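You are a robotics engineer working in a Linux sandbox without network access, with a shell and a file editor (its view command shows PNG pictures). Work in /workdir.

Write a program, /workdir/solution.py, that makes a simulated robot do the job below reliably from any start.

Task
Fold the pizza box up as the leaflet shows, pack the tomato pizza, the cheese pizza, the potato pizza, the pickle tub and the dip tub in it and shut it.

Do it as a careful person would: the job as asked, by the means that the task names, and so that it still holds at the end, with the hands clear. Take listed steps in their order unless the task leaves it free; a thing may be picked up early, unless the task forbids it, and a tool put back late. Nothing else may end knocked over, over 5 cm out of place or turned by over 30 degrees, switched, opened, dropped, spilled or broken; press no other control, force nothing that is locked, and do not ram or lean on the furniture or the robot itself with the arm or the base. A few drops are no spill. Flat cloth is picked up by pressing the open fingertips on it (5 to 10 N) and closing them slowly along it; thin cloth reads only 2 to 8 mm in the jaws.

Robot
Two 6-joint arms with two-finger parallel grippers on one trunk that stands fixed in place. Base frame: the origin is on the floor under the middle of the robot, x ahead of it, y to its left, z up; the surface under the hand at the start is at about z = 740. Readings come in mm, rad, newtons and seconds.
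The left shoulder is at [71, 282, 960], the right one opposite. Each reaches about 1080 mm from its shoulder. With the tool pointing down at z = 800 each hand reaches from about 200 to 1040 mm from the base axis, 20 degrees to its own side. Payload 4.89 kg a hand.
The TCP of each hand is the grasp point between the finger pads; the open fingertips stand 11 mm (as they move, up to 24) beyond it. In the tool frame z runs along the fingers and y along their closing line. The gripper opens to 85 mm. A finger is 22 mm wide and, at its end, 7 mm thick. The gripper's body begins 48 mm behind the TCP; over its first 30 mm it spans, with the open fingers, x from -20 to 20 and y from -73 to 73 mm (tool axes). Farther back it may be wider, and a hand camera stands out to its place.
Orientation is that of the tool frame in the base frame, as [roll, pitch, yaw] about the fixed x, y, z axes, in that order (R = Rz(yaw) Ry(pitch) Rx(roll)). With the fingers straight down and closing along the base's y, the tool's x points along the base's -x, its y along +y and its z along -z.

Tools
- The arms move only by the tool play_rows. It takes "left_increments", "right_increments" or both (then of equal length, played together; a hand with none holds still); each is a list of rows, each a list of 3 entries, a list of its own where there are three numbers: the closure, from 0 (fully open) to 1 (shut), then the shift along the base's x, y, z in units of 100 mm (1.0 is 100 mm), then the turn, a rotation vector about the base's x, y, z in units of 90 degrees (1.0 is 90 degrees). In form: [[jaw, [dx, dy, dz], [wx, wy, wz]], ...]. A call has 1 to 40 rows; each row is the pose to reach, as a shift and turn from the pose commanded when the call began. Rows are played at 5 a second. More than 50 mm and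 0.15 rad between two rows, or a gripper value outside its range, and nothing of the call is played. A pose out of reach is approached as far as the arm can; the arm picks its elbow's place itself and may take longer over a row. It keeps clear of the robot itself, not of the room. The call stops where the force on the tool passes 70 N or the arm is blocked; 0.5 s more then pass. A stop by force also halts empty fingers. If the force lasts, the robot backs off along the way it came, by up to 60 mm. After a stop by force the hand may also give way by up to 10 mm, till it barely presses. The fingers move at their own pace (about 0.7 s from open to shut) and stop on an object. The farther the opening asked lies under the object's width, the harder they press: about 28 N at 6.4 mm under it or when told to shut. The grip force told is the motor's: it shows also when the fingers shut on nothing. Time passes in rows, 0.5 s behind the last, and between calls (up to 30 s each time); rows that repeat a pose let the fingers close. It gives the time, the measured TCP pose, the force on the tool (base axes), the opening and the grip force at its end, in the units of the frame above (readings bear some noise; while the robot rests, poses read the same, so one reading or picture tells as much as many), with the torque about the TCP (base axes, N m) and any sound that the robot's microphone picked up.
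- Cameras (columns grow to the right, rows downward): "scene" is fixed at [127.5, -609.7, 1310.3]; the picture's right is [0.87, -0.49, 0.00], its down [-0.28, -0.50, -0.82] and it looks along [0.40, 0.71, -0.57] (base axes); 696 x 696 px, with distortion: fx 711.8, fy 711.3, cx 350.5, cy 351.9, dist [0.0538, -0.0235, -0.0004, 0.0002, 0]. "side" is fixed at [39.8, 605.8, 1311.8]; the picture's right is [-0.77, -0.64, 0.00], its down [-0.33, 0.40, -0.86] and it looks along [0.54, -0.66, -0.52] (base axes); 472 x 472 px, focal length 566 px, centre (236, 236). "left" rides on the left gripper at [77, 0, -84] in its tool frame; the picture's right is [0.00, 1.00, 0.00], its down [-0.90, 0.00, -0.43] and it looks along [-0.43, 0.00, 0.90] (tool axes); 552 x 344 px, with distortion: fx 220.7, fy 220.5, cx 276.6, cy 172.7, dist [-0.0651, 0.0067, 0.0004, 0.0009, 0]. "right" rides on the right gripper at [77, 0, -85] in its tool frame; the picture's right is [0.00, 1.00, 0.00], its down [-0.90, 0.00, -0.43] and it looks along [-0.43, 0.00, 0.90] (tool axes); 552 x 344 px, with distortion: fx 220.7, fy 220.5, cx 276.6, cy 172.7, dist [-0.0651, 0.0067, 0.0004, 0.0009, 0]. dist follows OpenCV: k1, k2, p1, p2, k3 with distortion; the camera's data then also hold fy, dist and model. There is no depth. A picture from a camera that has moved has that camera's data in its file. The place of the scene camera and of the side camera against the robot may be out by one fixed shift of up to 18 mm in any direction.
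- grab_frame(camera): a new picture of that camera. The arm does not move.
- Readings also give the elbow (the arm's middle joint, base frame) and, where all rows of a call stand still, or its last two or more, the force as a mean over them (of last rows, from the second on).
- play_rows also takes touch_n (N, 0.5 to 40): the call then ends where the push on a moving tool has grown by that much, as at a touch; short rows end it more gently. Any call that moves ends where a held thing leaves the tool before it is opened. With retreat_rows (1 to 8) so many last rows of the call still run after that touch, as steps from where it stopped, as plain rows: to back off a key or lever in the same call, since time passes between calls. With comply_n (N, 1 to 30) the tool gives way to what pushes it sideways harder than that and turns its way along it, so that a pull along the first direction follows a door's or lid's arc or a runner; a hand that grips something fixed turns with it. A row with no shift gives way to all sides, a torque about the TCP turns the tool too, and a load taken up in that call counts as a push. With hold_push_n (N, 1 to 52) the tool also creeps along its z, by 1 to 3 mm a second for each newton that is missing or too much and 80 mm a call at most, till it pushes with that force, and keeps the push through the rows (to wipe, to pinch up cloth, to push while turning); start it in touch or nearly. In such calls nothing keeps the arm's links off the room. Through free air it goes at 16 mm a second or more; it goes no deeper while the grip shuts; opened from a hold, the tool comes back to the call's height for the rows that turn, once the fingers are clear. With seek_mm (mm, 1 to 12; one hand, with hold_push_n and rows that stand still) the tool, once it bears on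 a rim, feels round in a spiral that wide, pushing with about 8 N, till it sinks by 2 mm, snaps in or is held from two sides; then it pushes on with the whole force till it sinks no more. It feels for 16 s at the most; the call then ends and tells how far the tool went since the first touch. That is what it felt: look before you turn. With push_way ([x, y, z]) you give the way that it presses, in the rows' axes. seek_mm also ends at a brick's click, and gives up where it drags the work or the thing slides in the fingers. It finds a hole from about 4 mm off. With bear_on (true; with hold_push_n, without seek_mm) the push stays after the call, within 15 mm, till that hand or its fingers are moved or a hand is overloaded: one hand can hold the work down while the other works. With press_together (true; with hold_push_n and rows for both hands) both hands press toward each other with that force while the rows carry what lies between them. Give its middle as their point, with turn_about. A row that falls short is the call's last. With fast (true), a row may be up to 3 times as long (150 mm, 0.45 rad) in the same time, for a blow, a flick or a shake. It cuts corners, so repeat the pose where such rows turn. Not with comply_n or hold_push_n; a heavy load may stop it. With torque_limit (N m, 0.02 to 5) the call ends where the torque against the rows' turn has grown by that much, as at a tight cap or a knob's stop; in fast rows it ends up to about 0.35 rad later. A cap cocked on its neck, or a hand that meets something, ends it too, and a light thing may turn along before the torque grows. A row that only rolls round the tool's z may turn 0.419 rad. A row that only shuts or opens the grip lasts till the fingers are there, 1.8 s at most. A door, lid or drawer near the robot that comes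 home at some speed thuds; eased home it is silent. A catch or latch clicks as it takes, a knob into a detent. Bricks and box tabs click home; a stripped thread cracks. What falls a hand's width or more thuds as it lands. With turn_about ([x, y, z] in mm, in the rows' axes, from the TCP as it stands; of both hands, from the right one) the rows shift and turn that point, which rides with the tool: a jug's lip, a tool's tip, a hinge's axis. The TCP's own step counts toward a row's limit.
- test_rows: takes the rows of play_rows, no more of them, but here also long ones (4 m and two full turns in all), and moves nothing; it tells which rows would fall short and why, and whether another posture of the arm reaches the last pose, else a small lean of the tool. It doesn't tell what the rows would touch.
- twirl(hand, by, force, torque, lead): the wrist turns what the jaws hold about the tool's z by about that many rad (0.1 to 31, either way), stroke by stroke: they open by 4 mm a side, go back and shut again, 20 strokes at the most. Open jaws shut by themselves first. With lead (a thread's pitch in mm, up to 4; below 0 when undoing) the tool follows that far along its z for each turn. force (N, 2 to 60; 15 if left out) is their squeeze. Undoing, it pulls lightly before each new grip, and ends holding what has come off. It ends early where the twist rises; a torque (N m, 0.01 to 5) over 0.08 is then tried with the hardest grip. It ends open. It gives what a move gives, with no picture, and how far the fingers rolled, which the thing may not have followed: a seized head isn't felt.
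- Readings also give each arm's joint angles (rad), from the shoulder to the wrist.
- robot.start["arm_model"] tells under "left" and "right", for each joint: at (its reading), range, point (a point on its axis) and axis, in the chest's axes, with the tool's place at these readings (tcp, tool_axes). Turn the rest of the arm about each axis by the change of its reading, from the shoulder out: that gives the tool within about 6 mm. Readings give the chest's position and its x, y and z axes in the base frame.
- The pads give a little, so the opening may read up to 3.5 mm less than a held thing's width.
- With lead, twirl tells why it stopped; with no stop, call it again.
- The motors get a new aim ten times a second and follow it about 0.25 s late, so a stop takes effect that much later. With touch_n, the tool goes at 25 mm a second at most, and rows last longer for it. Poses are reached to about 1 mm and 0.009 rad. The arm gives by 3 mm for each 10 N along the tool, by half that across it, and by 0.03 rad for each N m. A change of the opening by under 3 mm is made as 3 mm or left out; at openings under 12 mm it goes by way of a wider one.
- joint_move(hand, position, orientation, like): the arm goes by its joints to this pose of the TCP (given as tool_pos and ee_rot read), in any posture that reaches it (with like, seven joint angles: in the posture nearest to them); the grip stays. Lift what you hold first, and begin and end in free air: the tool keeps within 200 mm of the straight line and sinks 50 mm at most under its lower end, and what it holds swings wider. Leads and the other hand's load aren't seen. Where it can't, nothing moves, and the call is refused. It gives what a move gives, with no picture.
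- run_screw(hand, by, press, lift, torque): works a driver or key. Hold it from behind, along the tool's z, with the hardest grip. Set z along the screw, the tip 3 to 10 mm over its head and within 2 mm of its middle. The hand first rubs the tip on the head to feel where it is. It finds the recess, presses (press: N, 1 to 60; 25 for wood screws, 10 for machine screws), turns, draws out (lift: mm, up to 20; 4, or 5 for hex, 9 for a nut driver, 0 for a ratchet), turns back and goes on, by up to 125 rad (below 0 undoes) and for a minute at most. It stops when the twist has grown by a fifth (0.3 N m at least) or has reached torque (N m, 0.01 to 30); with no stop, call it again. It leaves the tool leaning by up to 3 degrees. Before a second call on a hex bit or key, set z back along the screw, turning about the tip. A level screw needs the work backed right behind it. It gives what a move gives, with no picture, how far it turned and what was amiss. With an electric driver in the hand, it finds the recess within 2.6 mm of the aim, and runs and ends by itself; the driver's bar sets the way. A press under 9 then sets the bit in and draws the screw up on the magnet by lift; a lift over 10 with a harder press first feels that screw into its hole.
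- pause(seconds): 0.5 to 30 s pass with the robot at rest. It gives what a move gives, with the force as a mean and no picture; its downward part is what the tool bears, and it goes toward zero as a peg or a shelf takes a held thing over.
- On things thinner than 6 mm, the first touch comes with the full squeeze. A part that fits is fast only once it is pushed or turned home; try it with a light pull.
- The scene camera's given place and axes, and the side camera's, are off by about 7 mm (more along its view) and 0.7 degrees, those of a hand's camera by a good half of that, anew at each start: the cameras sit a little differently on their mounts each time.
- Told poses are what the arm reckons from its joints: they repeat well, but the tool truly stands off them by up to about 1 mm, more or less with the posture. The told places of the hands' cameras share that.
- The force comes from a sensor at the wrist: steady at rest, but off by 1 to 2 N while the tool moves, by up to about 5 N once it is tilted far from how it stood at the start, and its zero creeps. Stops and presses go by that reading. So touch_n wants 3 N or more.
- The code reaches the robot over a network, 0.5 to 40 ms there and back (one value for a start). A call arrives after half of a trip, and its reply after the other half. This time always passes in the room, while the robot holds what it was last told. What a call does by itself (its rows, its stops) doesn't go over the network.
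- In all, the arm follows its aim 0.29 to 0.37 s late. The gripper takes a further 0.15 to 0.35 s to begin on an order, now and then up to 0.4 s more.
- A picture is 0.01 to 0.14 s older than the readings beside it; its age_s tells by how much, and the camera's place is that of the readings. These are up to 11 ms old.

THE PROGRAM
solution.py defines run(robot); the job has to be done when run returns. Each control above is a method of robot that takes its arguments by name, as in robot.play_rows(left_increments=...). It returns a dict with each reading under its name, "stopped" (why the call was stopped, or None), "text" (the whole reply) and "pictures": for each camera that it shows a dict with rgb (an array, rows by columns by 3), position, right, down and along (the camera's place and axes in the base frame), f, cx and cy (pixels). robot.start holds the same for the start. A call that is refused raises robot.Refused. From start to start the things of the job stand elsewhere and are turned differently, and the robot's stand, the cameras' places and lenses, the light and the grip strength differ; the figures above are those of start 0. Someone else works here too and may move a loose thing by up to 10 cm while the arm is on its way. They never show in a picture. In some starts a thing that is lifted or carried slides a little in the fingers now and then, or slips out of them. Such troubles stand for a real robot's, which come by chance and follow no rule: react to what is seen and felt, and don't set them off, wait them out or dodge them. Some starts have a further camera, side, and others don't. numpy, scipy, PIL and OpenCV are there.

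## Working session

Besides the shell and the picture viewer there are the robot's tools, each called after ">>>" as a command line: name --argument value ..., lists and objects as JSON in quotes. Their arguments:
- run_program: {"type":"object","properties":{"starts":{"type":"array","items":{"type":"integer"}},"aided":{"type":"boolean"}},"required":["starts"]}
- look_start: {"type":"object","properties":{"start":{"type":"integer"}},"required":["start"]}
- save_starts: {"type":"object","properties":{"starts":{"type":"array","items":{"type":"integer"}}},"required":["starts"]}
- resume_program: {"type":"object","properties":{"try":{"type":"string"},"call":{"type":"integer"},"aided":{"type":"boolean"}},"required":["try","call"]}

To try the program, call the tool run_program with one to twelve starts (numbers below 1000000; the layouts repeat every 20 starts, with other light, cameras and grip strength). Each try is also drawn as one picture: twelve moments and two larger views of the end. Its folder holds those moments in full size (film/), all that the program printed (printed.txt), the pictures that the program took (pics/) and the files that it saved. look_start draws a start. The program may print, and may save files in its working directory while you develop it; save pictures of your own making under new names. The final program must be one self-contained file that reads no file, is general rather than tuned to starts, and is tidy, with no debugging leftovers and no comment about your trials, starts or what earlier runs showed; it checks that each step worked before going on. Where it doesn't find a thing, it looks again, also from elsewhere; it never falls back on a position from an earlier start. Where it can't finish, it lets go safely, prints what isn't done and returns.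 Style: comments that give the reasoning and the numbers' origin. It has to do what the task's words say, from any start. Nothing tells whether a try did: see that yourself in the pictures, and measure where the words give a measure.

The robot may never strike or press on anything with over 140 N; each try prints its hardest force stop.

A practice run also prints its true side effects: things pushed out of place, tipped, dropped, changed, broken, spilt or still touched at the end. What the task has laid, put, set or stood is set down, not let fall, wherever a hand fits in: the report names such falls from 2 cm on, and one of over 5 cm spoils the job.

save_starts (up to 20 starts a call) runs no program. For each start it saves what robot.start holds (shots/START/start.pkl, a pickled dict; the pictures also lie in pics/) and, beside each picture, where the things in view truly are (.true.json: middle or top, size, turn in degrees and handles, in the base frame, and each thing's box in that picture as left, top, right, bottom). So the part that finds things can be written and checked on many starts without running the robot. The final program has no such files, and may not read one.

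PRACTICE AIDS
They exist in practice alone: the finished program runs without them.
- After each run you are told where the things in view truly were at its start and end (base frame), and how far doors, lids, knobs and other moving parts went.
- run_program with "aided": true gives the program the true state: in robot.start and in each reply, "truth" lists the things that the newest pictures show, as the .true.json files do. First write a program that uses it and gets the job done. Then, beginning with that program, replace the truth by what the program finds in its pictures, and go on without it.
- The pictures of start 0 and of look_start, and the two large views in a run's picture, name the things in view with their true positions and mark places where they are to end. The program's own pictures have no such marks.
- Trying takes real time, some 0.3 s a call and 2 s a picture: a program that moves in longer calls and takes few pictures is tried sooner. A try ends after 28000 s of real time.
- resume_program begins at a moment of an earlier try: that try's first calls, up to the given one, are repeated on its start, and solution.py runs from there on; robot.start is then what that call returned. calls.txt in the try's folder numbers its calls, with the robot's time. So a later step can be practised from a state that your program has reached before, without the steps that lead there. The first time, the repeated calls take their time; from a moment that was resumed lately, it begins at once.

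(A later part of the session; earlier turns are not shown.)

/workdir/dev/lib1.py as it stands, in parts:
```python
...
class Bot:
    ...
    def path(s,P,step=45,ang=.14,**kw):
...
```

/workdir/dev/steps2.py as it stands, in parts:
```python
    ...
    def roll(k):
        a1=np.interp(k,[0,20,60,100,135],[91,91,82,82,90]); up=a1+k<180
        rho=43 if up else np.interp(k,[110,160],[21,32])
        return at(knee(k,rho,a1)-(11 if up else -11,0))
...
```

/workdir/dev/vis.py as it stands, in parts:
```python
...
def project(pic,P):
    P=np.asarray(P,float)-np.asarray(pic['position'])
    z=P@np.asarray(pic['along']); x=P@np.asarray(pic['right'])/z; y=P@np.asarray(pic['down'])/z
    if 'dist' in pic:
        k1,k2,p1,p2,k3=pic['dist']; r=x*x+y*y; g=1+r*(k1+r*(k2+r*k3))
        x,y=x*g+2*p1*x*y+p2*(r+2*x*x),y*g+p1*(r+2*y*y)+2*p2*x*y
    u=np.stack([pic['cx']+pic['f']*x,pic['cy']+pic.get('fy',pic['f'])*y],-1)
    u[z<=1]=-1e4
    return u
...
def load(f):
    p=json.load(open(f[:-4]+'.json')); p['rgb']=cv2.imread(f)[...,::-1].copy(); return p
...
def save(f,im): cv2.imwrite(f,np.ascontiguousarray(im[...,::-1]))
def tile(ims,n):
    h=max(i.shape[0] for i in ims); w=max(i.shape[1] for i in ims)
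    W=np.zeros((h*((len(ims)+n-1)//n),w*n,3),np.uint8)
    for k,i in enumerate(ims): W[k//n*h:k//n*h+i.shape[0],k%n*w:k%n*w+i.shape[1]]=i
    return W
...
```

View /workdir/pics/v.png

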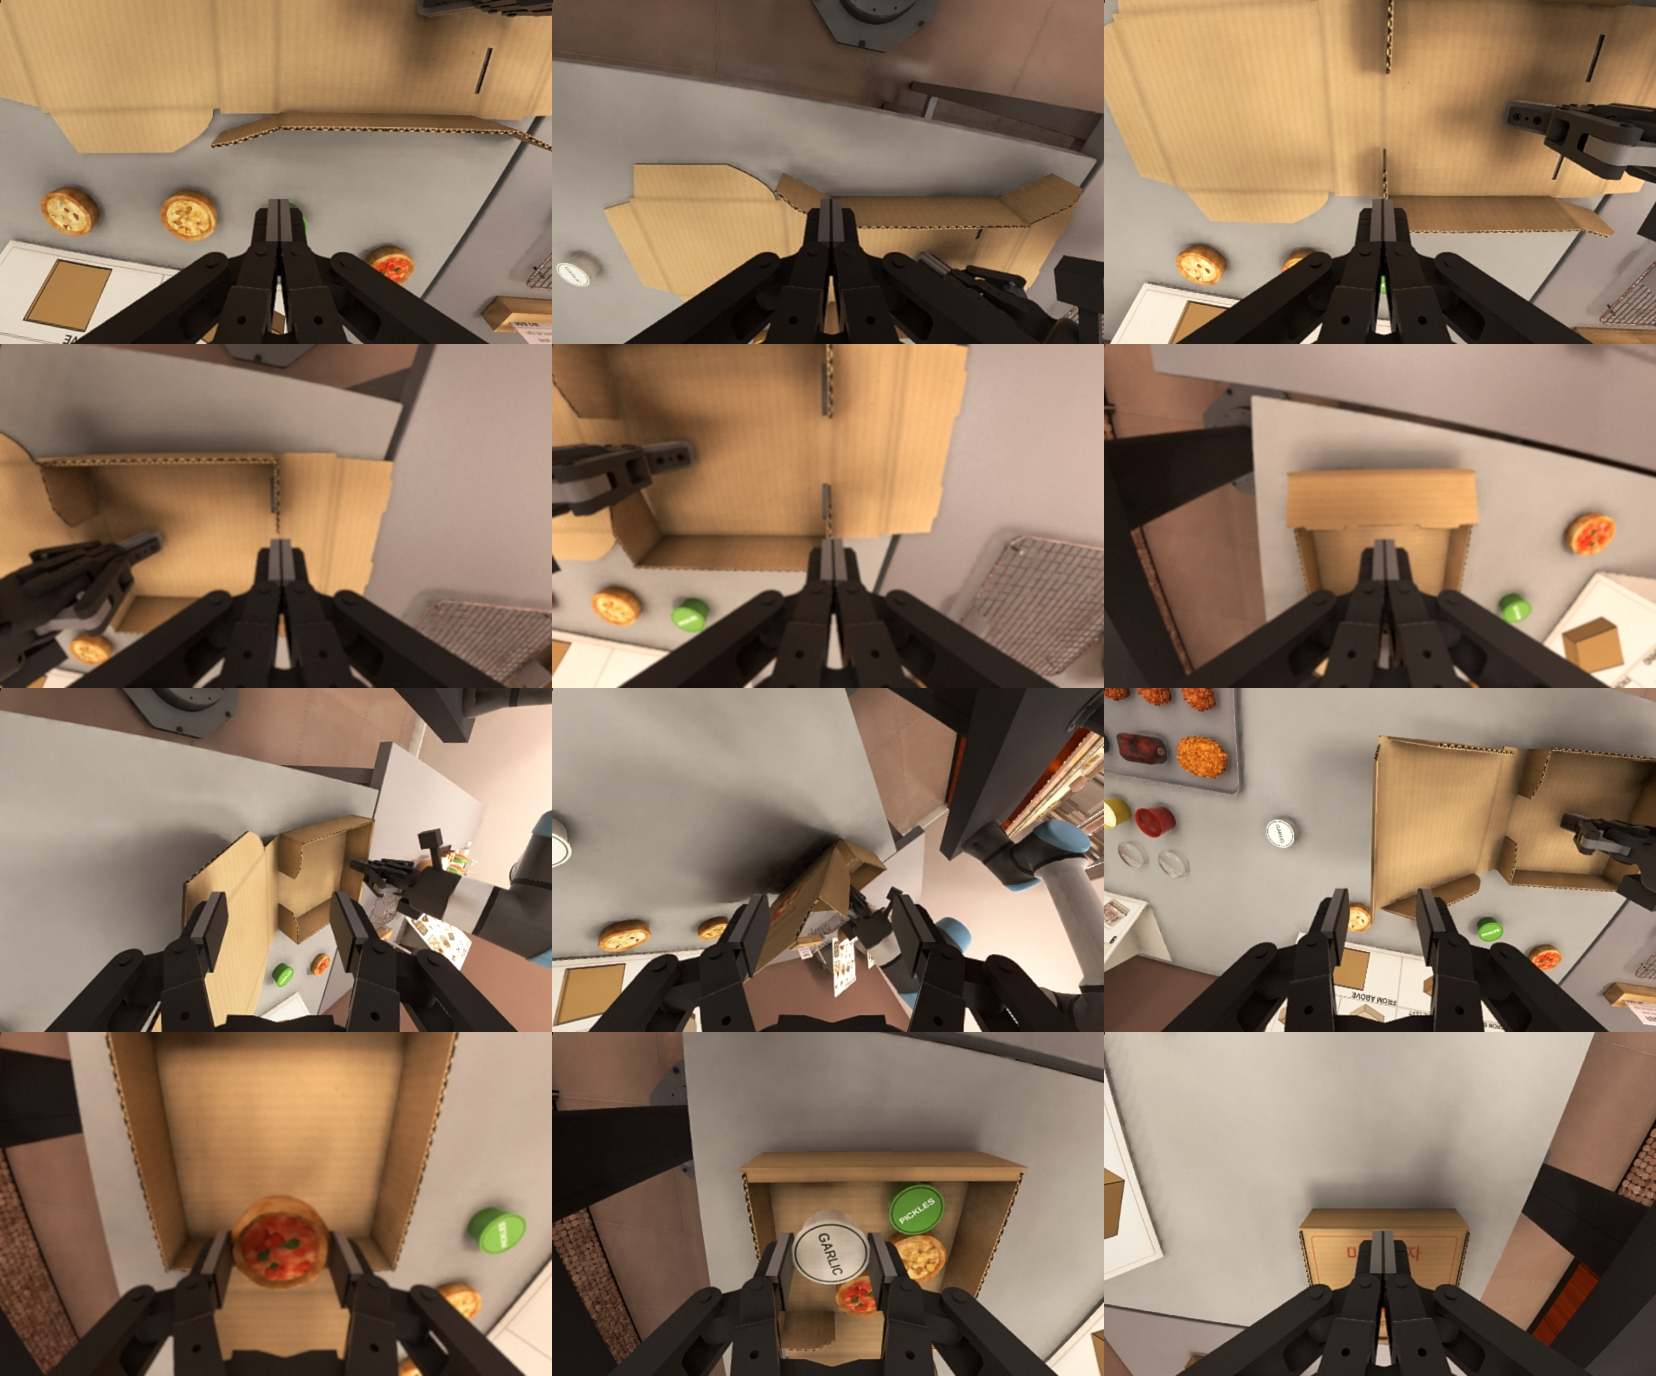

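```bash
mkdir -p /workdir/src; cd /workdir; cat > src/a_base.py <<'E'
"""Fold a pizza box from its flat blank, pack three pizzas and two tubs, and shut it.

Units are mm, newtons, seconds and degrees.  Most places are given in the box frame: its origin is
on the table under the middle of the base panel, y points to the lid, x to the side wall that is
nearer to the robot, z up.  The hand on the side of the front wall is the "front hand", the other
the "lid hand".  Everything is found with the two hand cameras, which first correct their own
mounting errors on the blank.
"""
import cv2
import numpy as np
from scipy.optimize import least_squares
from scipy.spatial.transform import Rotation

X, Y, Z = np.eye(3)
HANDS = ("left", "right")
TABLE = 740.0


class Trouble(Exception):
    """A step did not work."""


def sind(a):
    return np.sin(np.radians(a))


def cosd(a):
    return np.cos(np.radians(a))


def unit(v):
    v = np.asarray(v, float)
    return v / np.linalg.norm(v, axis=-1, keepdims=True)


def turn(axis, angle):
    return Rotation.from_rotvec(unit(axis) * np.radians(angle)).as_matrix()


def wrap(angle):
    return (angle + 180) % 360 - 180


# ------------------------------------------------------------------ the blank

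CARD = 3.0  # thickness; the creases pivot in its middle
SIDE_HINGE, SIDE_EDGE, EAR_HINGE = 86.4, 136.0, 88.3
FRONT_HINGE, TOP_HINGE, INNER_HINGE, FRONT_EDGE = -91.6, -140.5, -147.4, -194.6
BACK_HINGE, LID_HINGE, FLAP_HINGE, FLAP_EDGE = 91.7, 140.7, 313.5, 354.0
WING_HINGE, WING_EDGE = 82.0, 123.2
NEAR, FAR = 1, -1  # sign of box x


def panel_table():
    """name: (parent, a point of the crease, way out from the crease, outline), all lying flat.

    The outlines were measured in rectified pictures of the blank.
    """
    def strip(y0, w0, y1, w1):
        return [(-w0, y0), (w0, y0), (w1, y1), (-w1, y1)]

    panels = {
        "base": (None, None, None, strip(FRONT_HINGE, SIDE_HINGE, BACK_HINGE, SIDE_HINGE)),
        "front": ("base", FRONT_HINGE * Y, -Y, strip(FRONT_HINGE, 87.5, TOP_HINGE, 87.5)),
        "top": ("front", TOP_HINGE * Y, -Y, strip(TOP_HINGE, 84.5, INNER_HINGE, 84.5)),
        "inner": ("top", INNER_HINGE * Y, -Y, strip(INNER_HINGE, 84, FRONT_EDGE, 82)),
        "back": ("base", BACK_HINGE * Y, Y, strip(BACK_HINGE, 87.5, LID_HINGE, 87.5)),
        "lid": ("back", LID_HINGE * Y, Y, strip(LID_HINGE, WING_HINGE, FLAP_HINGE, WING_HINGE)),
        "flap": ("lid", FLAP_HINGE * Y, Y, strip(FLAP_HINGE, 77, FLAP_EDGE, 65)),
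    }
    for s in (NEAR, FAR):
        def own(points):
            return [(s * x, y) for x, y in points]

        panels["side", s] = ("base", s * SIDE_HINGE * X, s * X, own(
            [(SIDE_HINGE, -EAR_HINGE), (SIDE_EDGE, -EAR_HINGE), (SIDE_EDGE, EAR_HINGE),
             (SIDE_HINGE, EAR_HINGE)]))
        for t, end in ((-1, 149.0), (1, 144.0)):
            panels["ear", s, t] = (("side", s), t * EAR_HINGE * Y, t * Y, own(
                [(90, t * EAR_HINGE), (134, t * EAR_HINGE), (134, t * (end - 19.5)),
                 (125, t * end), (90, t * end)]))
        panels["wing", s] = ("lid", s * WING_HINGE * X, s * X, own(
            [(WING_HINGE, 147), (91, 150), (99, 155), (107, 163), (114, 172.5), (WING_EDGE, 191),
             (WING_EDGE, 291.5), (WING_HINGE, 307)]))
        panels["tab", s] = ("inner", FRONT_EDGE * Y, -Y, own(
            [(30, FRONT_EDGE), (66, FRONT_EDGE), (65, FRONT_EDGE - 2.6), (31, FRONT_EDGE - 2.6)]))
    return panels


PANELS = panel_table()


def panel_frames(folds):
    """Each panel's rigid move (R, t) from lying flat, for the crease angles in folds."""
    frames = {}
    for name, (parent, point, out, _) in PANELS.items():
        R, t = frames.get(parent, (np.eye(3), np.zeros(3)))
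        if folds.get(name):
            Q, pivot = turn(np.cross(out, Z), folds[name]), point + Z * CARD / 2
            R, t = R @ Q, R @ (pivot - Q @ pivot) + t
        frames[name] = R, t
    return frames


def rim_points(outline, spacing=6.0):
    """Points along an outline, kept off its corners, and the outline's direction at each."""
    corners = np.array([(x, y, 0.0) for x, y in outline])
    points, ways = [], []
    for a, b in zip(corners, np.roll(corners, -1, axis=0)):
        n = int(np.linalg.norm(b - a) / spacing)
        for share in (np.arange(n) + 1) / (n + 1):
            points.append(a + share * (b - a))
            ways.append(unit(b - a))
    return corners, np.array(points), np.array(ways)


RIMS = {name: rim_points(panel[3]) for name, panel in PANELS.items()}


def reach(opening):
    """How far the fingertips stand beyond the TCP: 11 mm open, 24 mm shut."""
    return float(np.interp(opening, [0, 20, 42.5, 65, 85], [23.9, 23.9, 22.3, 17.8, 10.7]))


def tool_axes(along, camera):
    """The tool's axes with the fingers along `along` and the camera on the side `camera`."""
    z = unit(along)
    x = unit(camera - z * np.dot(camera, z))
    return np.c_[x, np.cross(z, x), z]


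class Box:
    """The box frame.  The blank is symmetric, so with the lid on the left the frame is mirrored."""

    def __init__(self, x, y, yaw, mirror=None):
        self.place = np.array([x, y, yaw], float)
        self.mirror = cosd(yaw) > 0 if mirror is None else mirror
        self.origin = np.array([x, y, TABLE])
        self.axes = turn(Z, yaw) * [-1 if self.mirror else 1, 1, 1]

    def at(self, place):
        return Box(*place, mirror=self.mirror)

    def world(self, p):
        return np.asarray(p, float) @ self.axes.T + self.origin

    def local(self, p):
        return (np.asarray(p, float) - self.origin) @ self.axes

    def pose(self, tip, along=-Z, camera=X, opening=0.0, asked=None):
        """(TCP, axes, opening asked) that puts the middle between the fingertips at `tip`."""
        R = tool_axes(self.axes @ along, self.axes @ camera)
        return self.world(tip) - R[:, 2] * reach(opening), R, opening if asked is None else asked

E
cat > src/b_vision.py <<'E'

# ------------------------------------------------------------------ seeing the box

class View:
    """A hand camera's picture.  mount corrects the told camera: a shift and a turn in its axes."""

    def __init__(self, picture, hand, mount):
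        self.hand, self.mount = hand, mount
        self.rgb = np.asarray(picture["rgb"], np.float32)[..., :3]
        self.told = np.array(picture["position"], float)
        told_axes = np.array([picture[k] for k in ("right", "down", "along")], float).T
        self.told_axes = Rotation.from_matrix(told_axes).as_matrix()
        self.focal = np.array([picture["f"], picture.get("fy", picture["f"])], float)
        self.centre = np.array([picture["cx"], picture["cy"]], float)
        self.lens = np.array(picture.get("dist", [0] * 5), float)
        # Table, floor and gripper all stay near or under the picture's upper middle brightness;
        # the black gripper is below 0.42 of it.
        self.black = 0.42 * np.percentile(self.rgb[..., 1], 70)

    def camera(self, mount=None):
        mount = self.mount if mount is None else mount
        tilt = Rotation.from_rotvec(np.radians(mount[3:])).as_matrix()
        return self.told + self.told_axes @ mount[:3], self.told_axes @ tilt

    def project(self, points, mount=None):
        position, axes = self.camera(mount)
        p = (points - position) @ axes
        depth = np.maximum(p[..., 2], 1.0)
        # The lens model only holds within the picture (1.7 focal lengths to a corner).
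        x, y = (np.clip(p[..., k] / depth, -1.9, 1.9) for k in (0, 1))
        k1, k2, p1, p2, k3 = self.lens
        r = x * x + y * y
        gain = 1 + r * (k1 + r * (k2 + r * k3))
        bent = np.stack([x * gain + 2 * p1 * x * y + p2 * (r + 2 * x * x),
                         y * gain + 2 * p2 * x * y + p1 * (r + 2 * y * y)], -1)
        return self.centre + self.focal * bent

    def onto(self, pixels, height):
        """Where the rays through the pixels reach that height."""
        K = np.array([[self.focal[0], 0, self.centre[0]], [0, self.focal[1], self.centre[1]], Z])
        flat = cv2.undistortPoints(np.reshape(pixels, (-1, 1, 2)).astype(float), K, self.lens)[:, 0]
        position, axes = self.camera()
        rays = np.c_[flat, np.ones(len(flat))] @ axes.T
        return position + rays * ((height - position[2]) / np.minimum(rays[:, 2], -0.05))[:, None]

    def colour(self, pixels):
        """Colours at an n x m x 2 array of pixels; black outside the picture."""
        pixels = pixels.astype(np.float32)
        return cv2.remap(self.rgb, pixels[..., 0], pixels[..., 1], cv2.INTER_LINEAR)

    def shows(self, pixels, margin):
        size = np.array(self.rgb.shape[1::-1])
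        return np.all((pixels >= margin) & (pixels <= size - 1 - margin), axis=-1)


def tan_level(rgb):
    """Green over blue: about 0.3 higher on card than on the grey table, in light and in shade."""
    return np.log((rgb[..., 1] + 6) / (rgb[..., 2] + 6))


class Outline:
    """The points of the model's rims that lie on its outline in a view, with outward normals."""

    def __init__(self, view, box, folds, ignore=()):
        self.view = view
        eye = box.local(view.camera()[0])
        cover = np.zeros(2 * np.array(view.rgb.shape[:2]), np.uint8)
        names, flats, pixels, normals = [], [], [], []
        for name, (R, t) in panel_frames(folds).items():
            corners, points, ways = RIMS[name]
            # Cut edges look dark, so the outline is that of the face turned to the camera.
            face = Z * (CARD if (eye - t) @ R[:, 2] > CARD / 2 else 0)
            rim, ahead, hull = (view.project(box.world((p + face) @ R.T + t))
                                for p in (points, points + ways, np.r_[corners, points]))
            cv2.fillConvexPoly(cover, cv2.convexHull(np.int32(16 * hull + 4)), 1, shift=3)
            if name not in ignore:
                normal = unit((ahead - rim) @ [[0, 1], [-1, 0]] + 1e-9)
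                outward = np.sign(np.sum(normal * (rim - hull.mean(0)), 1))
                names += [name] * len(points)
                flats.append(points + face)
                pixels.append(rim)
                normals.append(normal * outward[:, None])
        flats, pixels, normals = map(np.concatenate, (flats, pixels, normals))
        keep = view.shows(pixels, 8)
        for step, covered in ((-3, 1), (1.2, 0), (3, 0), (6, 0)):
            column, row = np.int32(2 * (pixels + step * normals) + 1).T
            keep &= cover[row.clip(0, len(cover) - 1), column.clip(0, cover.shape[1] - 1)] == covered
        self.panel = np.array([list(PANELS).index(name) for name in names])[keep]
        self.flats, self.pixels, self.normals = flats[keep], pixels[keep], normals[keep]

    def points(self, frames):
        R, t = (np.array(part)[self.panel] for part in zip(*frames.values()))
        return np.einsum("nij,nj->ni", R, self.flats) + t

    def find_edges(self, radius):
        """Search along each normal for the step from card to anything else but the gripper."""
        view, count = self.view, len(self.pixels)
        self.found, self.hidden = np.zeros(count, bool), np.zeros(count, bool)
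        self.edges = self.pixels
        if not count:
            return
        steps = np.arange(-radius - 4, radius + 4.1, 0.5)
        line = self.pixels[:, None] + steps[:, None] * self.normals[:, None]
        across = self.normals[:, None, ::-1] * [1, -1]
        rgb = np.mean([view.colour(line + k * across) for k in (-1, 0, 1)], 0)
        # The two sides of a step are judged 1.5 to 4 pixels from it, beyond the lens's blur.
        bands = np.lib.stride_tricks.sliding_window_view(rgb, 6, axis=1).mean(-1)
        inner, outer = bands[:, :-11], bands[:, 11:]
        clear = (outer[..., 1] > view.black) & (inner[..., 0] > 0.6 * view.black)
        contrast = np.where(clear, tan_level(inner) - tan_level(outer), 0)
        best = np.argmax(contrast * (1 - 0.3 * np.abs(steps[8:-8]) / radius), 1)
        rows = np.arange(count)
        # The share of card in each pixel, summed across the step, gives its place within a pixel.
        grey = (outer[rows, best, 1] + 6) / (outer[rows, best, 2] + 6)
        window = rgb[rows[:, None], best[:, None] + np.arange(17)] + 6
        tan = window[..., 1] - grey[:, None] * window[..., 2]
        share = np.clip(tan / np.maximum(tan[:, :5].mean(1), 1)[:, None], 0, 1)
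        offset = steps[best + 2] - 0.25 + 0.5 * share[:, 2:15].sum(1)
        self.edges = self.pixels + offset[:, None] * self.normals
        self.found = contrast[rows, best] > 0.09
        self.hidden = ~clear[:, len(clear[0]) // 2]


def search_box(views, box, folds, span, swing, step, ignore=()):
    """The place within `span` mm and `swing` degrees of box where card best fills the outline.

    Each outline point gives a pair of probes, one step inside and one outside of it.  The pairs
    are judged on a top view of each picture, made at their own height.
    """
    shifts = np.arange(-span, span + 1e-6, step / 2)
    turns = np.arange(-swing, swing + 1e-6, step / 5)  # moves the farthest corner by about a step
    grid = np.stack(np.meshgrid(shifts, shifts, [0.0], indexing="ij"), -1).reshape(-1, 3)
    score = np.zeros((len(turns), len(grid)))
    for view in views:
        rim = Outline(view, box, folds, ignore)
        every = max(1, len(rim.pixels) // 70)
        points = box.world(rim.points(panel_frames(folds)))[::every]
        if len(points) < 10:
            continue
        ways = unit(view.onto((rim.pixels + rim.normals)[::every], points[:, 2]) - points)
        smooth = cv2.GaussianBlur(view.rgb, (0, 0), 1.5)
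        level = np.where(smooth[..., 0] > 0.8 * view.black, tan_level(smooth), np.nan)
        for k, angle in enumerate(turns):
            inside, outside = (
                cv2.remap(level, view.project(
                    (points + side * step * ways - box.origin) @ turn(Z, angle).T
                    + box.origin + grid[:, None]).astype(np.float32), None,
                    cv2.INTER_NEAREST, borderValue=np.nan) for side in (-1, 1))
            score[k] += np.nansum(np.clip(inside - outside, -0.2, 0.2), 1)
    k, cell = np.unravel_index(np.argmax(score), score.shape)
    return box.at(box.place + [*grid[cell, :2], turns[k]])


class Fit:
    """Fit the box's place, some crease angles and, if asked, the cameras' mounts to outlines.

    free maps each crease to be measured to how far (degrees) it may be from its value in folds.
    """

    def __init__(self, views, box, folds, free=None, ignore=(), mounts=False, loose=(20, 20, 8),
                 radii=(9, 6, 4, 3, 2.5)):
        free = free or {}
        hands = sorted({view.hand for view in views}) if mounts else []
        start = np.r_[box.place, [folds.get(name, 0.0) for name in free], np.zeros(6 * len(hands))]
        # The task gives the hand cameras' errors as about 4 mm and 0.4 degrees.
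        spread = np.r_[loose, list(free.values()), [4, 4, 4, 0.4, 0.4, 0.4] * len(hands)]
        told = {view.hand: view.mount for view in views}

        def unpack(v):
            fixes = dict(zip(hands, v[3 + len(free):].reshape(-1, 6)))
            return box.at(v[:3]), {**folds, **dict(zip(free, v[3:]))}, {**told, **fixes}

        def misses(v):
            there, angles, fixes = unpack(v)
            frames = panel_frames(angles)
            return [np.sum(rim.normals * (rim.view.project(
                there.world(rim.points(frames)), fixes[rim.view.hand]) - rim.edges), 1)
                for rim in rims]

        def cost(v):
            seen = np.concatenate([m[rim.found] for m, rim in zip(misses(v), rims)])
            # Cauchy weights: a false edge (food, the other arm) counts for next to nothing.
            seen = np.sign(seen) * scale * np.sqrt(np.log1p((seen / scale) ** 2))
            return np.r_[seen, 2 * (v - start) / spread]

        v = start
        for radius in radii:
            self.box, self.folds, self.mounts = unpack(v)
            for view in views:
                view.mount = self.mounts[view.hand]
            rims = [Outline(view, self.box, self.folds, ignore) for view in views]
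            for rim in rims:
                rim.find_edges(radius)
            scale = radius / 4
            result = least_squares(cost, v, x_scale=spread, max_nfev=12, ftol=1e-4)
            v = result.x
        self.box, self.folds, self.mounts = unpack(v)
        self.rims, self.misses = rims, misses(v)
        self.on = np.concatenate([rim.found & (np.abs(m) < 1.5) for m, rim in zip(self.misses, rims)])
        self.open = self.on | ~np.concatenate([rim.hidden for rim in rims])
        self.panel = np.concatenate([rim.panel for rim in rims])
        self.doubt = dict(zip(["x", "y", "yaw", *free], 2 * np.sqrt(np.diag(
            np.linalg.inv(result.jac.T @ result.jac)))))

    def support(self, *names):
        """How many outline points (of these panels) lie on an edge, and their share of those in sight."""
        own = np.isin(self.panel, [list(PANELS).index(name) for name in names or PANELS])
        on = int(np.sum(self.on & own))
        return on, on / max(1, np.sum(self.open & own))

E
cat > dev/t_cal.py <<'E'
import sys,json,time; sys.path.insert(0,'/workdir/dev')
from vis import load,save,tile,start
exec(open('/workdir/src/a_base.py').read()+open('/workdir/src/b_vision.py').read())
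np.set_printoptions(precision=2,suppress=True,linewidth=200)
def draw(fit,k=2):
    out=[]
    for rim,m in zip(fit.rims,fit.misses):
        im=cv2.resize(rim.view.rgb.astype(np.uint8),None,fx=k,fy=k,interpolation=cv2.INTER_CUBIC)
        for p,f,h,e in zip(rim.pixels,rim.found,rim.hidden,m):
            cv2.circle(im,tuple(np.int32((p+.5)*k)),1,(0,255,0) if f and abs(e)<1.5 else (0,0,255) if h else (255,0,0),-1)
        out.append(im)
    return out
if __name__=='__main__':
  stat={}
  for s in (0,27,11,65,2):
    T=json.load(open(f'/workdir/runs/042_start{s}/box.json'))
    V={f:View(load(f'/workdir/runs/042_start{s}/pics/{f}.png'),f[4:],np.zeros(6)) for f in ('002_left','003_right','006_left','007_right','009_left','010_right')}
    box=Box(T['centre'][0]+3,T['centre'][1]-3,T['yaw']+1)
    t=time.time(); f=Fit(list(V.values()),box,{},mounts=True)
    print(s,T['centre'][:2],T['yaw'],f.box.place,f.support(),round(time.time()-t,1),f.mounts)
    print('   rms',[round(float(np.sqrt(np.mean(m[r.found&(abs(m)<1.5)]**2))),2) for r,m in zip(f.rims,f.misses)])
    for r,m in zip(f.rims,f.misses):
        ok=r.found&(abs(m)<2); P=f.box.world(r.points(panel_frames({})))
        mm=np.linalg.norm(r.view.onto(r.pixels+r.normals,743)-P,axis=1)
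        for p,fl,e,q in zip(r.panel[ok],r.flats[ok],m[ok],mm[ok]):
            nm=list(PANELS)[p]; c=RIMS[nm][0]; fl=fl*[1,1,0]
            d=[np.linalg.norm(np.cross(unit(b-a),fl-a)) for a,b in zip(c,np.roll(c,-1,0))]
            stat.setdefault(((nm[0],)+nm[2:] if isinstance(nm,tuple) else nm,int(np.argmin(d))),[]).append(-e*q)
    if s==27: save('/workdir/pics/v.png',tile(draw(f,1.5),2))
    for sub in (('002_left','003_right'),('002_left','003_right','006_left','007_right'),('002_left','006_left'),('003_right','007_right')):
        g=Fit([V[k] for k in sub],box,{},mounts=True); print('   ',len(sub),g.box.place-f.box.place,{h:g.mounts[h]-f.mounts[h] for h in g.mounts})
  for k,v in sorted(stat.items(),key=str): print(k,len(v),'%.2f +- %.2f'%(np.median(v),np.std(v)))
E
python dev/t_cal.py
```

```text
0 [463.0, 76.0] 148.0 [462.4   75.86 148.3 ] (1203, np.float64(0.9812398042414355)) 0.7 {'left': array([ 0.16,  2.93, -8.05,  0.01,  0.31,  0.12]), 'right': array([ 0.63, -2.29, -5.27, -0.29, -0.63, -0.08])}
   rms [0.23, 0.35, 0.43, 0.44, 0.47, 0.6]
    2 [ 1.51 -0.35  0.12] {'left': array([ 2.05, -0.54,  1.41, -0.22, -0.22, -0.16]), 'right': array([-2.92,  4.44,  2.59,  0.35,  0.27,  0.04])}
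    4 [0.2  0.1  0.03] {'left': array([ 1.04,  0.94,  0.66,  0.1 , -0.07, -0.04]), 'right': array([-0.51,  2.56, -0.06,  0.23,  0.01,  0.02])}
    2 [ 0.2  -0.2   0.03] {'left': array([ 1.37,  1.19,  0.72,  0.11, -0.1 , -0.06])}
    2 [-0.79  1.05  0.21] {'right': array([-0.14,  2.83, -0.23,  0.26,  0.1 , -0.14])}
27 [486.0, 135.0] -156.0 [ 487.26  134.82 -156.59] (1245, np.float64(0.9912420382165605)) 0.4 {'left': array([-0.9 , -0.87, -8.82, -0.08, -0.01,  0.5 ]), 'right': array([ 3.49, -0.59, -2.58, -0.15, -0.15,  0.3 ])}
   rms [0.32, 0.3, 0.43, 0.37, 0.3, 0.28]
    2 [ 2.11 -1.58  0.44] {'left': array([-0.4 ,  1.95,  1.95, -0.01, -0.01, -0.34]), 'right': array([-2.23,  2.66,  2.89, -0.17,  0.16, -0.32])}
    4 [-0.59 -0.24  0.13] {'left': array([-1.8 ,  0.94, -0.19,  0.13,  0.15, -0.05]), 'right': array([ 0.68, -0.23,  0.02, -0.02, -0.05, -0.09])}
    2 [ 0.71 -1.17  0.51] {'left': array([-0.82,  1.69,  0.36,  0.11,  0.11, -0.42])}
    2 [-2.14  0.43  0.45] {'right': array([-0.2 ,  0.8 ,  0.35,  0.01,  0.12, -0.41])}
11 [424.0, 160.0] 7.0 [423.87 159.77   6.79] (1185, np.float64(0.9949622166246851)) 0.5 {'left': array([ 3.27,  1.27,  4.69,  0.4 , -0.07,  0.29]), 'right': array([ 0.49,  1.29, -0.19,  0.55, -0.13,  0.32])}
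   rms [0.36, 0.26, 0.33, 0.26, 0.32, 0.47]
    2 [ 1.36 -2.84  0.46] {'left': array([-1.91, -2.53, -1.16, -0.42,  0.04, -0.38]), 'right': array([-1.84, -1.34, -0.47, -0.59, -0.03, -0.35])}
    4 [0.29 0.24 0.  ] {'left': array([-0.25, -0.07,  0.11, -0.02,  0.06,  0.01]), 'right': array([-1.14, -0.96,  0.21, -0.11,  0.1 ,  0.05])}
    2 [ 1.59 -0.17  0.33] {'left': array([-0.42,  0.54,  0.42, -0.04,  0.14, -0.27])}
    2 [-1.34  0.49  0.32] {'right': array([-0.21, -0.89,  0.47, -0.14,  0.2 , -0.27])}
65 [507.0, 94.0] -165.0 [ 506.61   94.19 -164.74] (1290, np.float64(0.9735849056603774)) 0.6 {'left': array([-0.49, -1.89, -9.35,  0.08,  0.25,  0.17]), 'right': array([ 1.24, -1.22,  0.18, -0.06,  0.07, -0.28])}
   rms [0.25, 0.28, 0.47, 0.48, 0.43, 0.27]
    2 [ 5.59 -1.22 -0.15] {'left': array([-0.64,  3.05,  3.17, -0.21, -0.15,  0.08]), 'right': array([-0.19,  2.06,  1.57, -0.19, -0.1 ,  0.19])}
    4 [ 1.46 -0.25 -0.07] {'left': array([ 3.2 ,  2.81,  0.32,  0.18, -0.23,  0.02]), 'right': array([-1.94,  1.95,  0.57,  0.12,  0.09,  0.08])}
    2 [ 0.12  1.5  -0.01] {'left': array([ 0.96,  1.29, -0.15,  0.16,  0.01, -0.01])}
    2 [ 2.18 -1.47 -0.24] {'right': array([-0.66,  0.78,  0.28,  0.07, -0.1 ,  0.25])}
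2 [527.0, 181.0] -173.0 [ 526.71  181.63 -172.36] (1270, np.float64(0.9829721362229102)) 0.6 {'left': array([-4.42, -0.61,  1.09, -0.34,  0.69, -0.18]), 'right': array([-5.71,  0.31,  1.28,  0.07, -0.15, -0.4 ])}
   rms [0.39, 0.24, 0.62, 0.37, 0.34, 0.36]
    2 [-0.16  3.79 -0.31] {'left': array([ 5.61,  1.04,  0.37,  0.01, -0.2 ,  0.3 ]), 'right': array([ 4.23, -1.4 , -1.03,  0.04, -0.17,  0.31])}
    4 [-0.76 -1.59 -0.14] {'left': array([ 0.68,  1.82, -0.14,  0.24, -0.23,  0.08]), 'right': array([ 3.32, -0.67, -0.5 ,  0.07, -0.26,  0.05])}
    2 [-1.18 -2.46 -0.51] {'left': array([ 0.95,  1.87, -0.02,  0.24, -0.38,  0.43])}
    2 [ 2.21  0.22 -0.45] {'right': array([ 0.83,  1.21, -0.26,  0.16, -0.19,  0.37])}
('flap', 1) 150 0.45 +- 0.48
('flap', 2) 481 0.33 +- 0.94
('flap', 3) 159 0.34 +- 0.47
('inner', 1) 150 -0.30 +- 0.47
('inner', 2) 433 0.72 +- 1.09
('inner', 3) 177 -0.53 +- 0.44
('lid', 1) 36 0.83 +- 0.51
('lid', 2) 12 1.40 +- 1.54
('lid', 3) 44 0.60 +- 0.44
(('ear', -1), 1) 314 -0.16 +- 0.53
(('ear', -1), 2) 155 -0.54 +- 0.63
(('ear', -1), 3) 259 -0.02 +- 0.76
(('ear', 1), 1) 291 -0.14 +- 0.82
(('ear', 1), 2) 158 -0.42 +- 0.49
(('ear', 1), 3) 214 0.34 +- 0.75
(('side',), 1) 1542 -0.25 +- 0.53
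(('tab',), 2) 238 0.62 +- 0.79
(('wing',), 0) 15 0.17 +- 0.91
(('wing',), 1) 19 0.51 +- 0.61
(('wing',), 2) 58 -0.04 +- 0.69
(('wing',), 3) 53 -0.38 +- 0.61
(('wing',), 4) 159 -0.39 +- 0.65
(('wing',), 5) 788 -0.04 +- 0.42
(('wing',), 6) 353 -0.03 +- 0.85
```

View /workdir/pics/v.png

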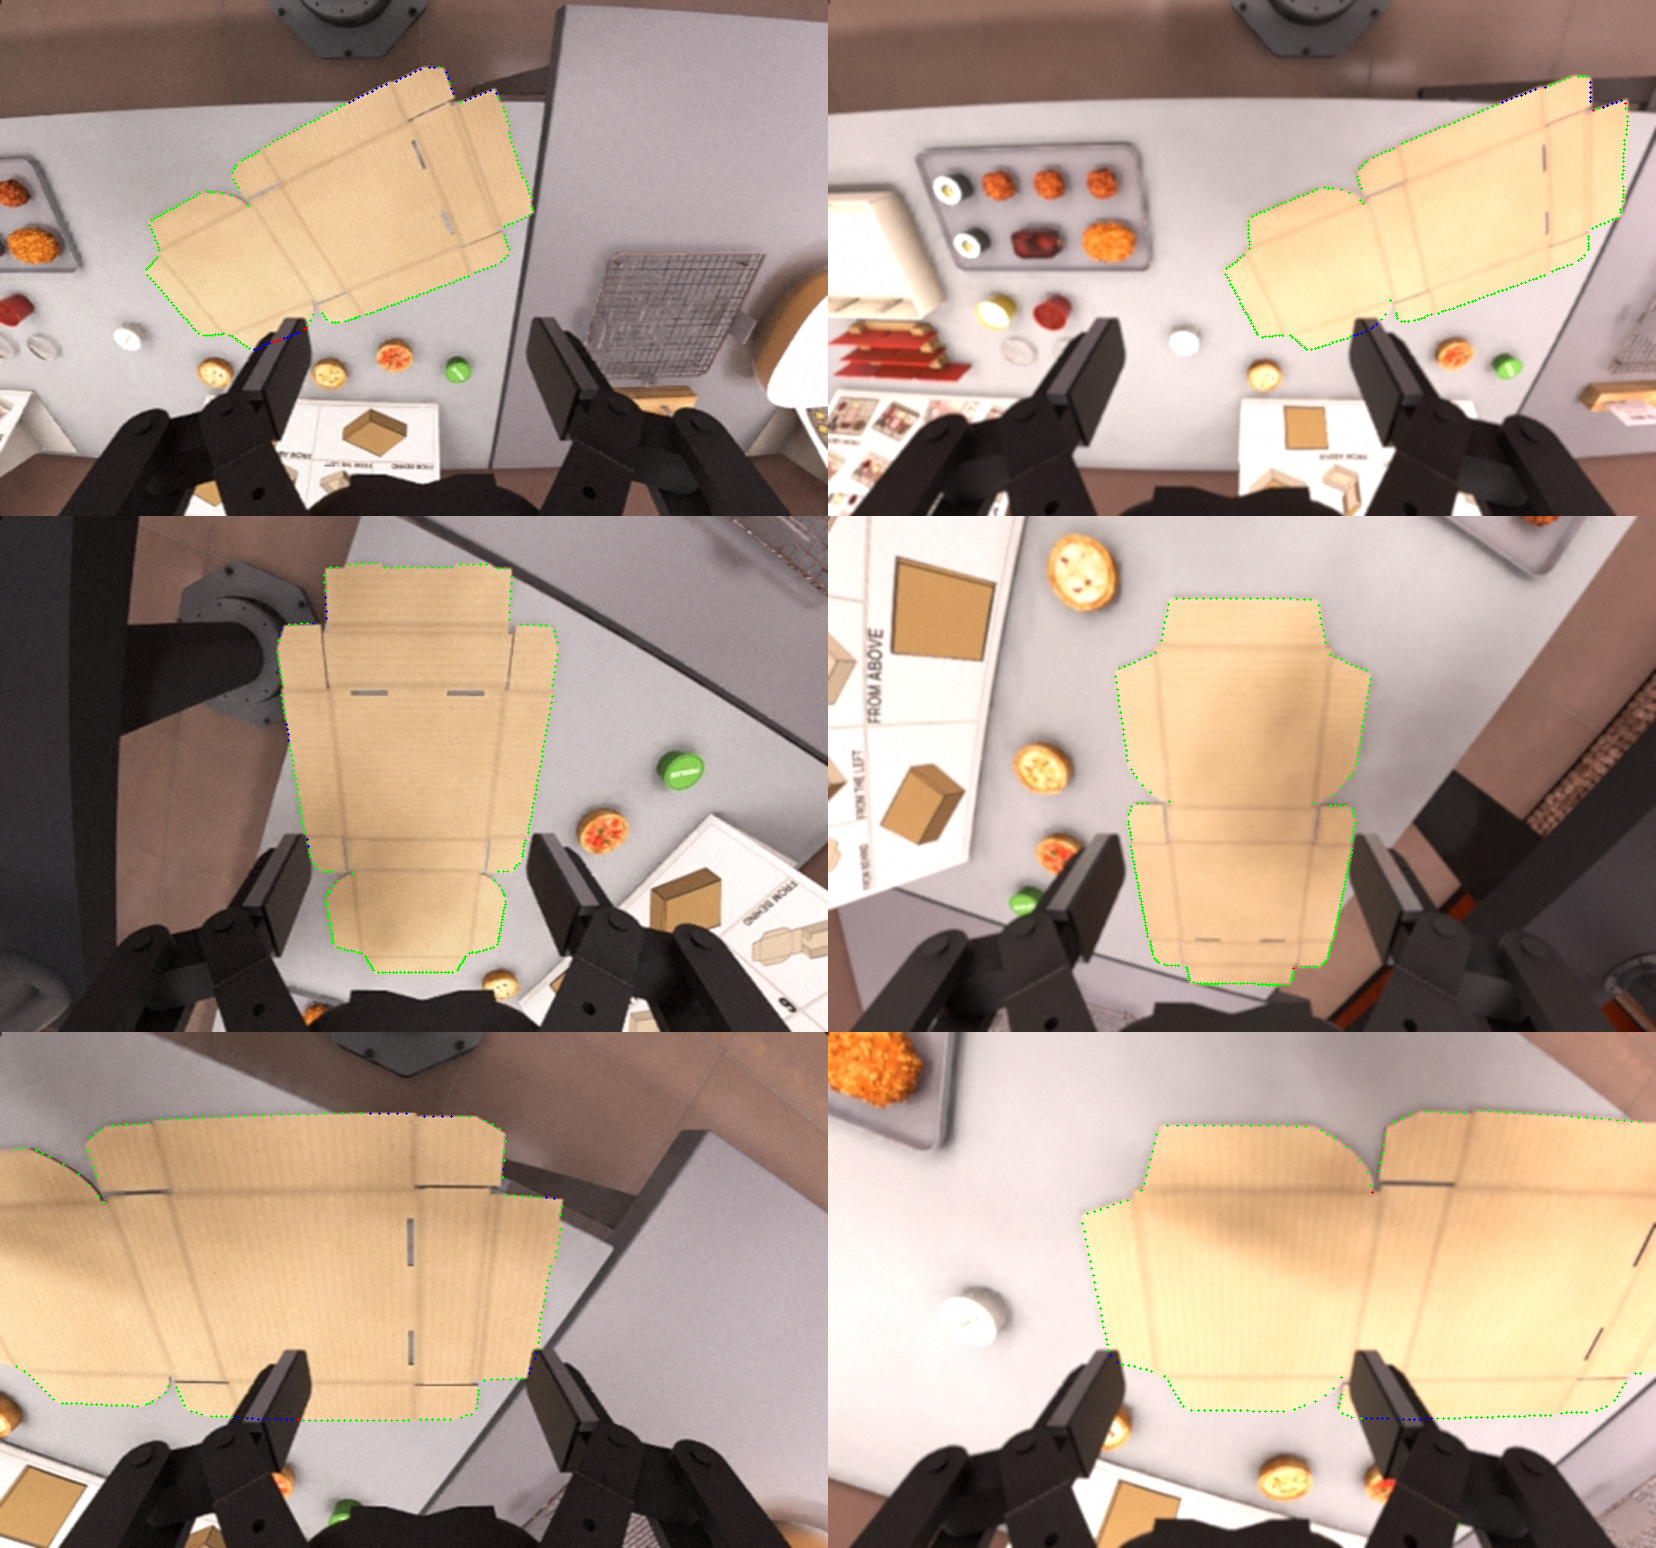

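```bash
cd /workdir; cat > dev/t_cal2.py <<'E'
import sys,json,time; sys.path.insert(0,'/workdir/dev')
from vis import load,save,tile,start
src=open('/workdir/src/a_base.py').read()+open('/workdir/src/b_vision.py').read()
exec(src)
np.set_printoptions(precision=2,suppress=True,linewidth=200)
# regress residuals on: constant px bias, cut-edge width in px, per-edge mm offsets; with pose+mount(+lens) free
for lens in (0,1):
  out=[]
  for s in (0,27,11,65,2):
    T=json.load(open(f'/workdir/runs/042_start{s}/box.json'))
    V=[View(load(f'/workdir/runs/042_start{s}/pics/{f}.png'),f[4:],np.zeros(6)) for f in ('002_left','003_right','006_left','007_right','009_left','010_right')]
    f=Fit(V,Box(T['centre'][0],T['centre'][1],T['yaw']),{},mounts=True); fr=panel_frames({})
    foc={v.hand:v.focal.copy() for v in V}; cen={v.hand:v.centre.copy() for v in V}
    def res(v):
        b=f.box.at(v[:3]); r=[]
        for rim,m0 in zip(f.rims,f.misses):
            k=HANDS.index(rim.view.hand); mt=v[3+6*k:9+6*k]; P=b.world(rim.points(fr))
            rim.view.focal=foc[rim.view.hand]*(1+lens*v[19+k]/100); rim.view.centre=cen[rim.view.hand]+lens*v[21+2*k:23+2*k]
            p=rim.view.project(P,mt); cut=np.maximum(0,np.sum(rim.normals*(rim.view.project(P-3*Z,mt)-p),1))
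            e=np.sum(rim.normals*(p-rim.edges),1)+v[15+k]+v[17+k]*cut
            r.append(e[rim.found&(abs(m0)<2)])
        return np.concatenate(r+[v[19:]*.01])
    R=least_squares(res,np.r_[f.box.place,f.mounts['left'],f.mounts['right'],np.zeros(10)],loss='soft_l1',f_scale=.3)
    print(s,T['centre'][:2],T['yaw'],R.x[:3],'rms %.3f'%np.sqrt(np.mean(R.fun**2)),'bias',R.x[15:17],'cut',R.x[17:19],R.x[19:],'\n    ',R.x[3:15])
E
python dev/t_cal2.py
```

```text
0 [463.0, 76.0] 148.0 [462.42  75.99 148.29] rms 0.410 bias [-0.16 -0.41] cut [0.57 1.65] [0. 0. 0. 0. 0. 0.] 
     [-0.19  3.07 -7.73  0.04  0.35  0.15  0.99 -3.   -4.18 -0.32 -0.65 -0.06]
27 [486.0, 135.0] -156.0 [ 487.3   134.8  -156.63] rms 0.327 bias [-0.25 -0.27] cut [0.26 0.68] [0. 0. 0. 0. 0. 0.] 
     [-1.1  -0.76 -8.17 -0.06 -0.    0.55  3.49 -0.75 -1.77 -0.13 -0.15  0.32]
11 [424.0, 160.0] 7.0 [423.95 159.76   6.77] rms 0.360 bias [-0.17 -0.07] cut [0.52 0.05] [0. 0. 0. 0. 0. 0.] 
     [ 3.77  1.61  5.32  0.46 -0.13  0.3   0.67  1.77 -0.11  0.63 -0.16  0.35]
65 [507.0, 94.0] -165.0 [ 506.37   94.03 -164.6 ] rms 0.450 bias [-0.13 -0.07] cut [0.39 0.19] [0. 0. 0. 0. 0. 0.] 
     [-1.38 -2.59 -9.18  0.04  0.34  0.07  0.66 -1.04  0.63 -0.07  0.14 -0.41]
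2 [527.0, 181.0] -173.0 [ 526.26  181.47 -172.21] rms 0.377 bias [-0.06 -0.44] cut [0.26 1.32] [0. 0. 0. 0. 0. 0.] 
     [-5.83 -1.73  0.9  -0.43  0.84 -0.31 -6.64  0.21  3.    0.07 -0.02 -0.52]
0 [463.0, 76.0] 148.0 [462.42  76.22 148.29] rms 0.346 bias [-0.44 -0.27] cut [0.8  1.27] [ 0.76  0.74 -1.51  0.14  1.82 -0.34] 
     [-1.04  3.02 -9.06  0.01  0.09  0.17  2.23 -3.83 -6.86 -0.4  -0.36 -0.13]
27 [486.0, 135.0] -156.0 [ 487.14  134.65 -156.62] rms 0.284 bias [-0.47 -0.53] cut [0.43 1.15] [ 0.8   0.7   0.16 -0.29 -0.43  1.56] 
     [ -0.81  -1.17 -10.09  -0.05  -0.05   0.54   2.48  -0.77  -3.33  -0.47  -0.07   0.36]
11 [424.0, 160.0] 7.0 [424.01 159.79   6.71] rms 0.341 bias [-0.23 -0.04] cut [0.72 0.01] [-0.38 -0.25 -0.91  0.21  0.56 -0.01] 
     [ 3.64  2.14  6.91  0.5  -0.31  0.35  1.34  1.78  0.66  0.65 -0.14  0.38]
65 [507.0, 94.0] -165.0 [ 506.68   94.08 -164.62] rms 0.408 bias [ 0.03 -0.14] cut [0.15 0.59] [-0.48  0.05 -1.37 -0.83  1.48  0.51] 
     [-2.5  -2.28 -7.75  0.24  0.22  0.12  1.36 -0.76  1.13 -0.18  0.36 -0.41]
2 [527.0, 181.0] -173.0 [ 525.88  181.29 -172.15] rms 0.259 bias [-0.4  -0.74] cut [0.16 1.53] [ 0.87  1.11 -0.05 -2.22 -0.8   0.11] 
     [-5.87 -2.31 -0.59  0.03  0.77 -0.34 -7.99 -0.18  0.42 -0.02  0.03 -0.56]
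```

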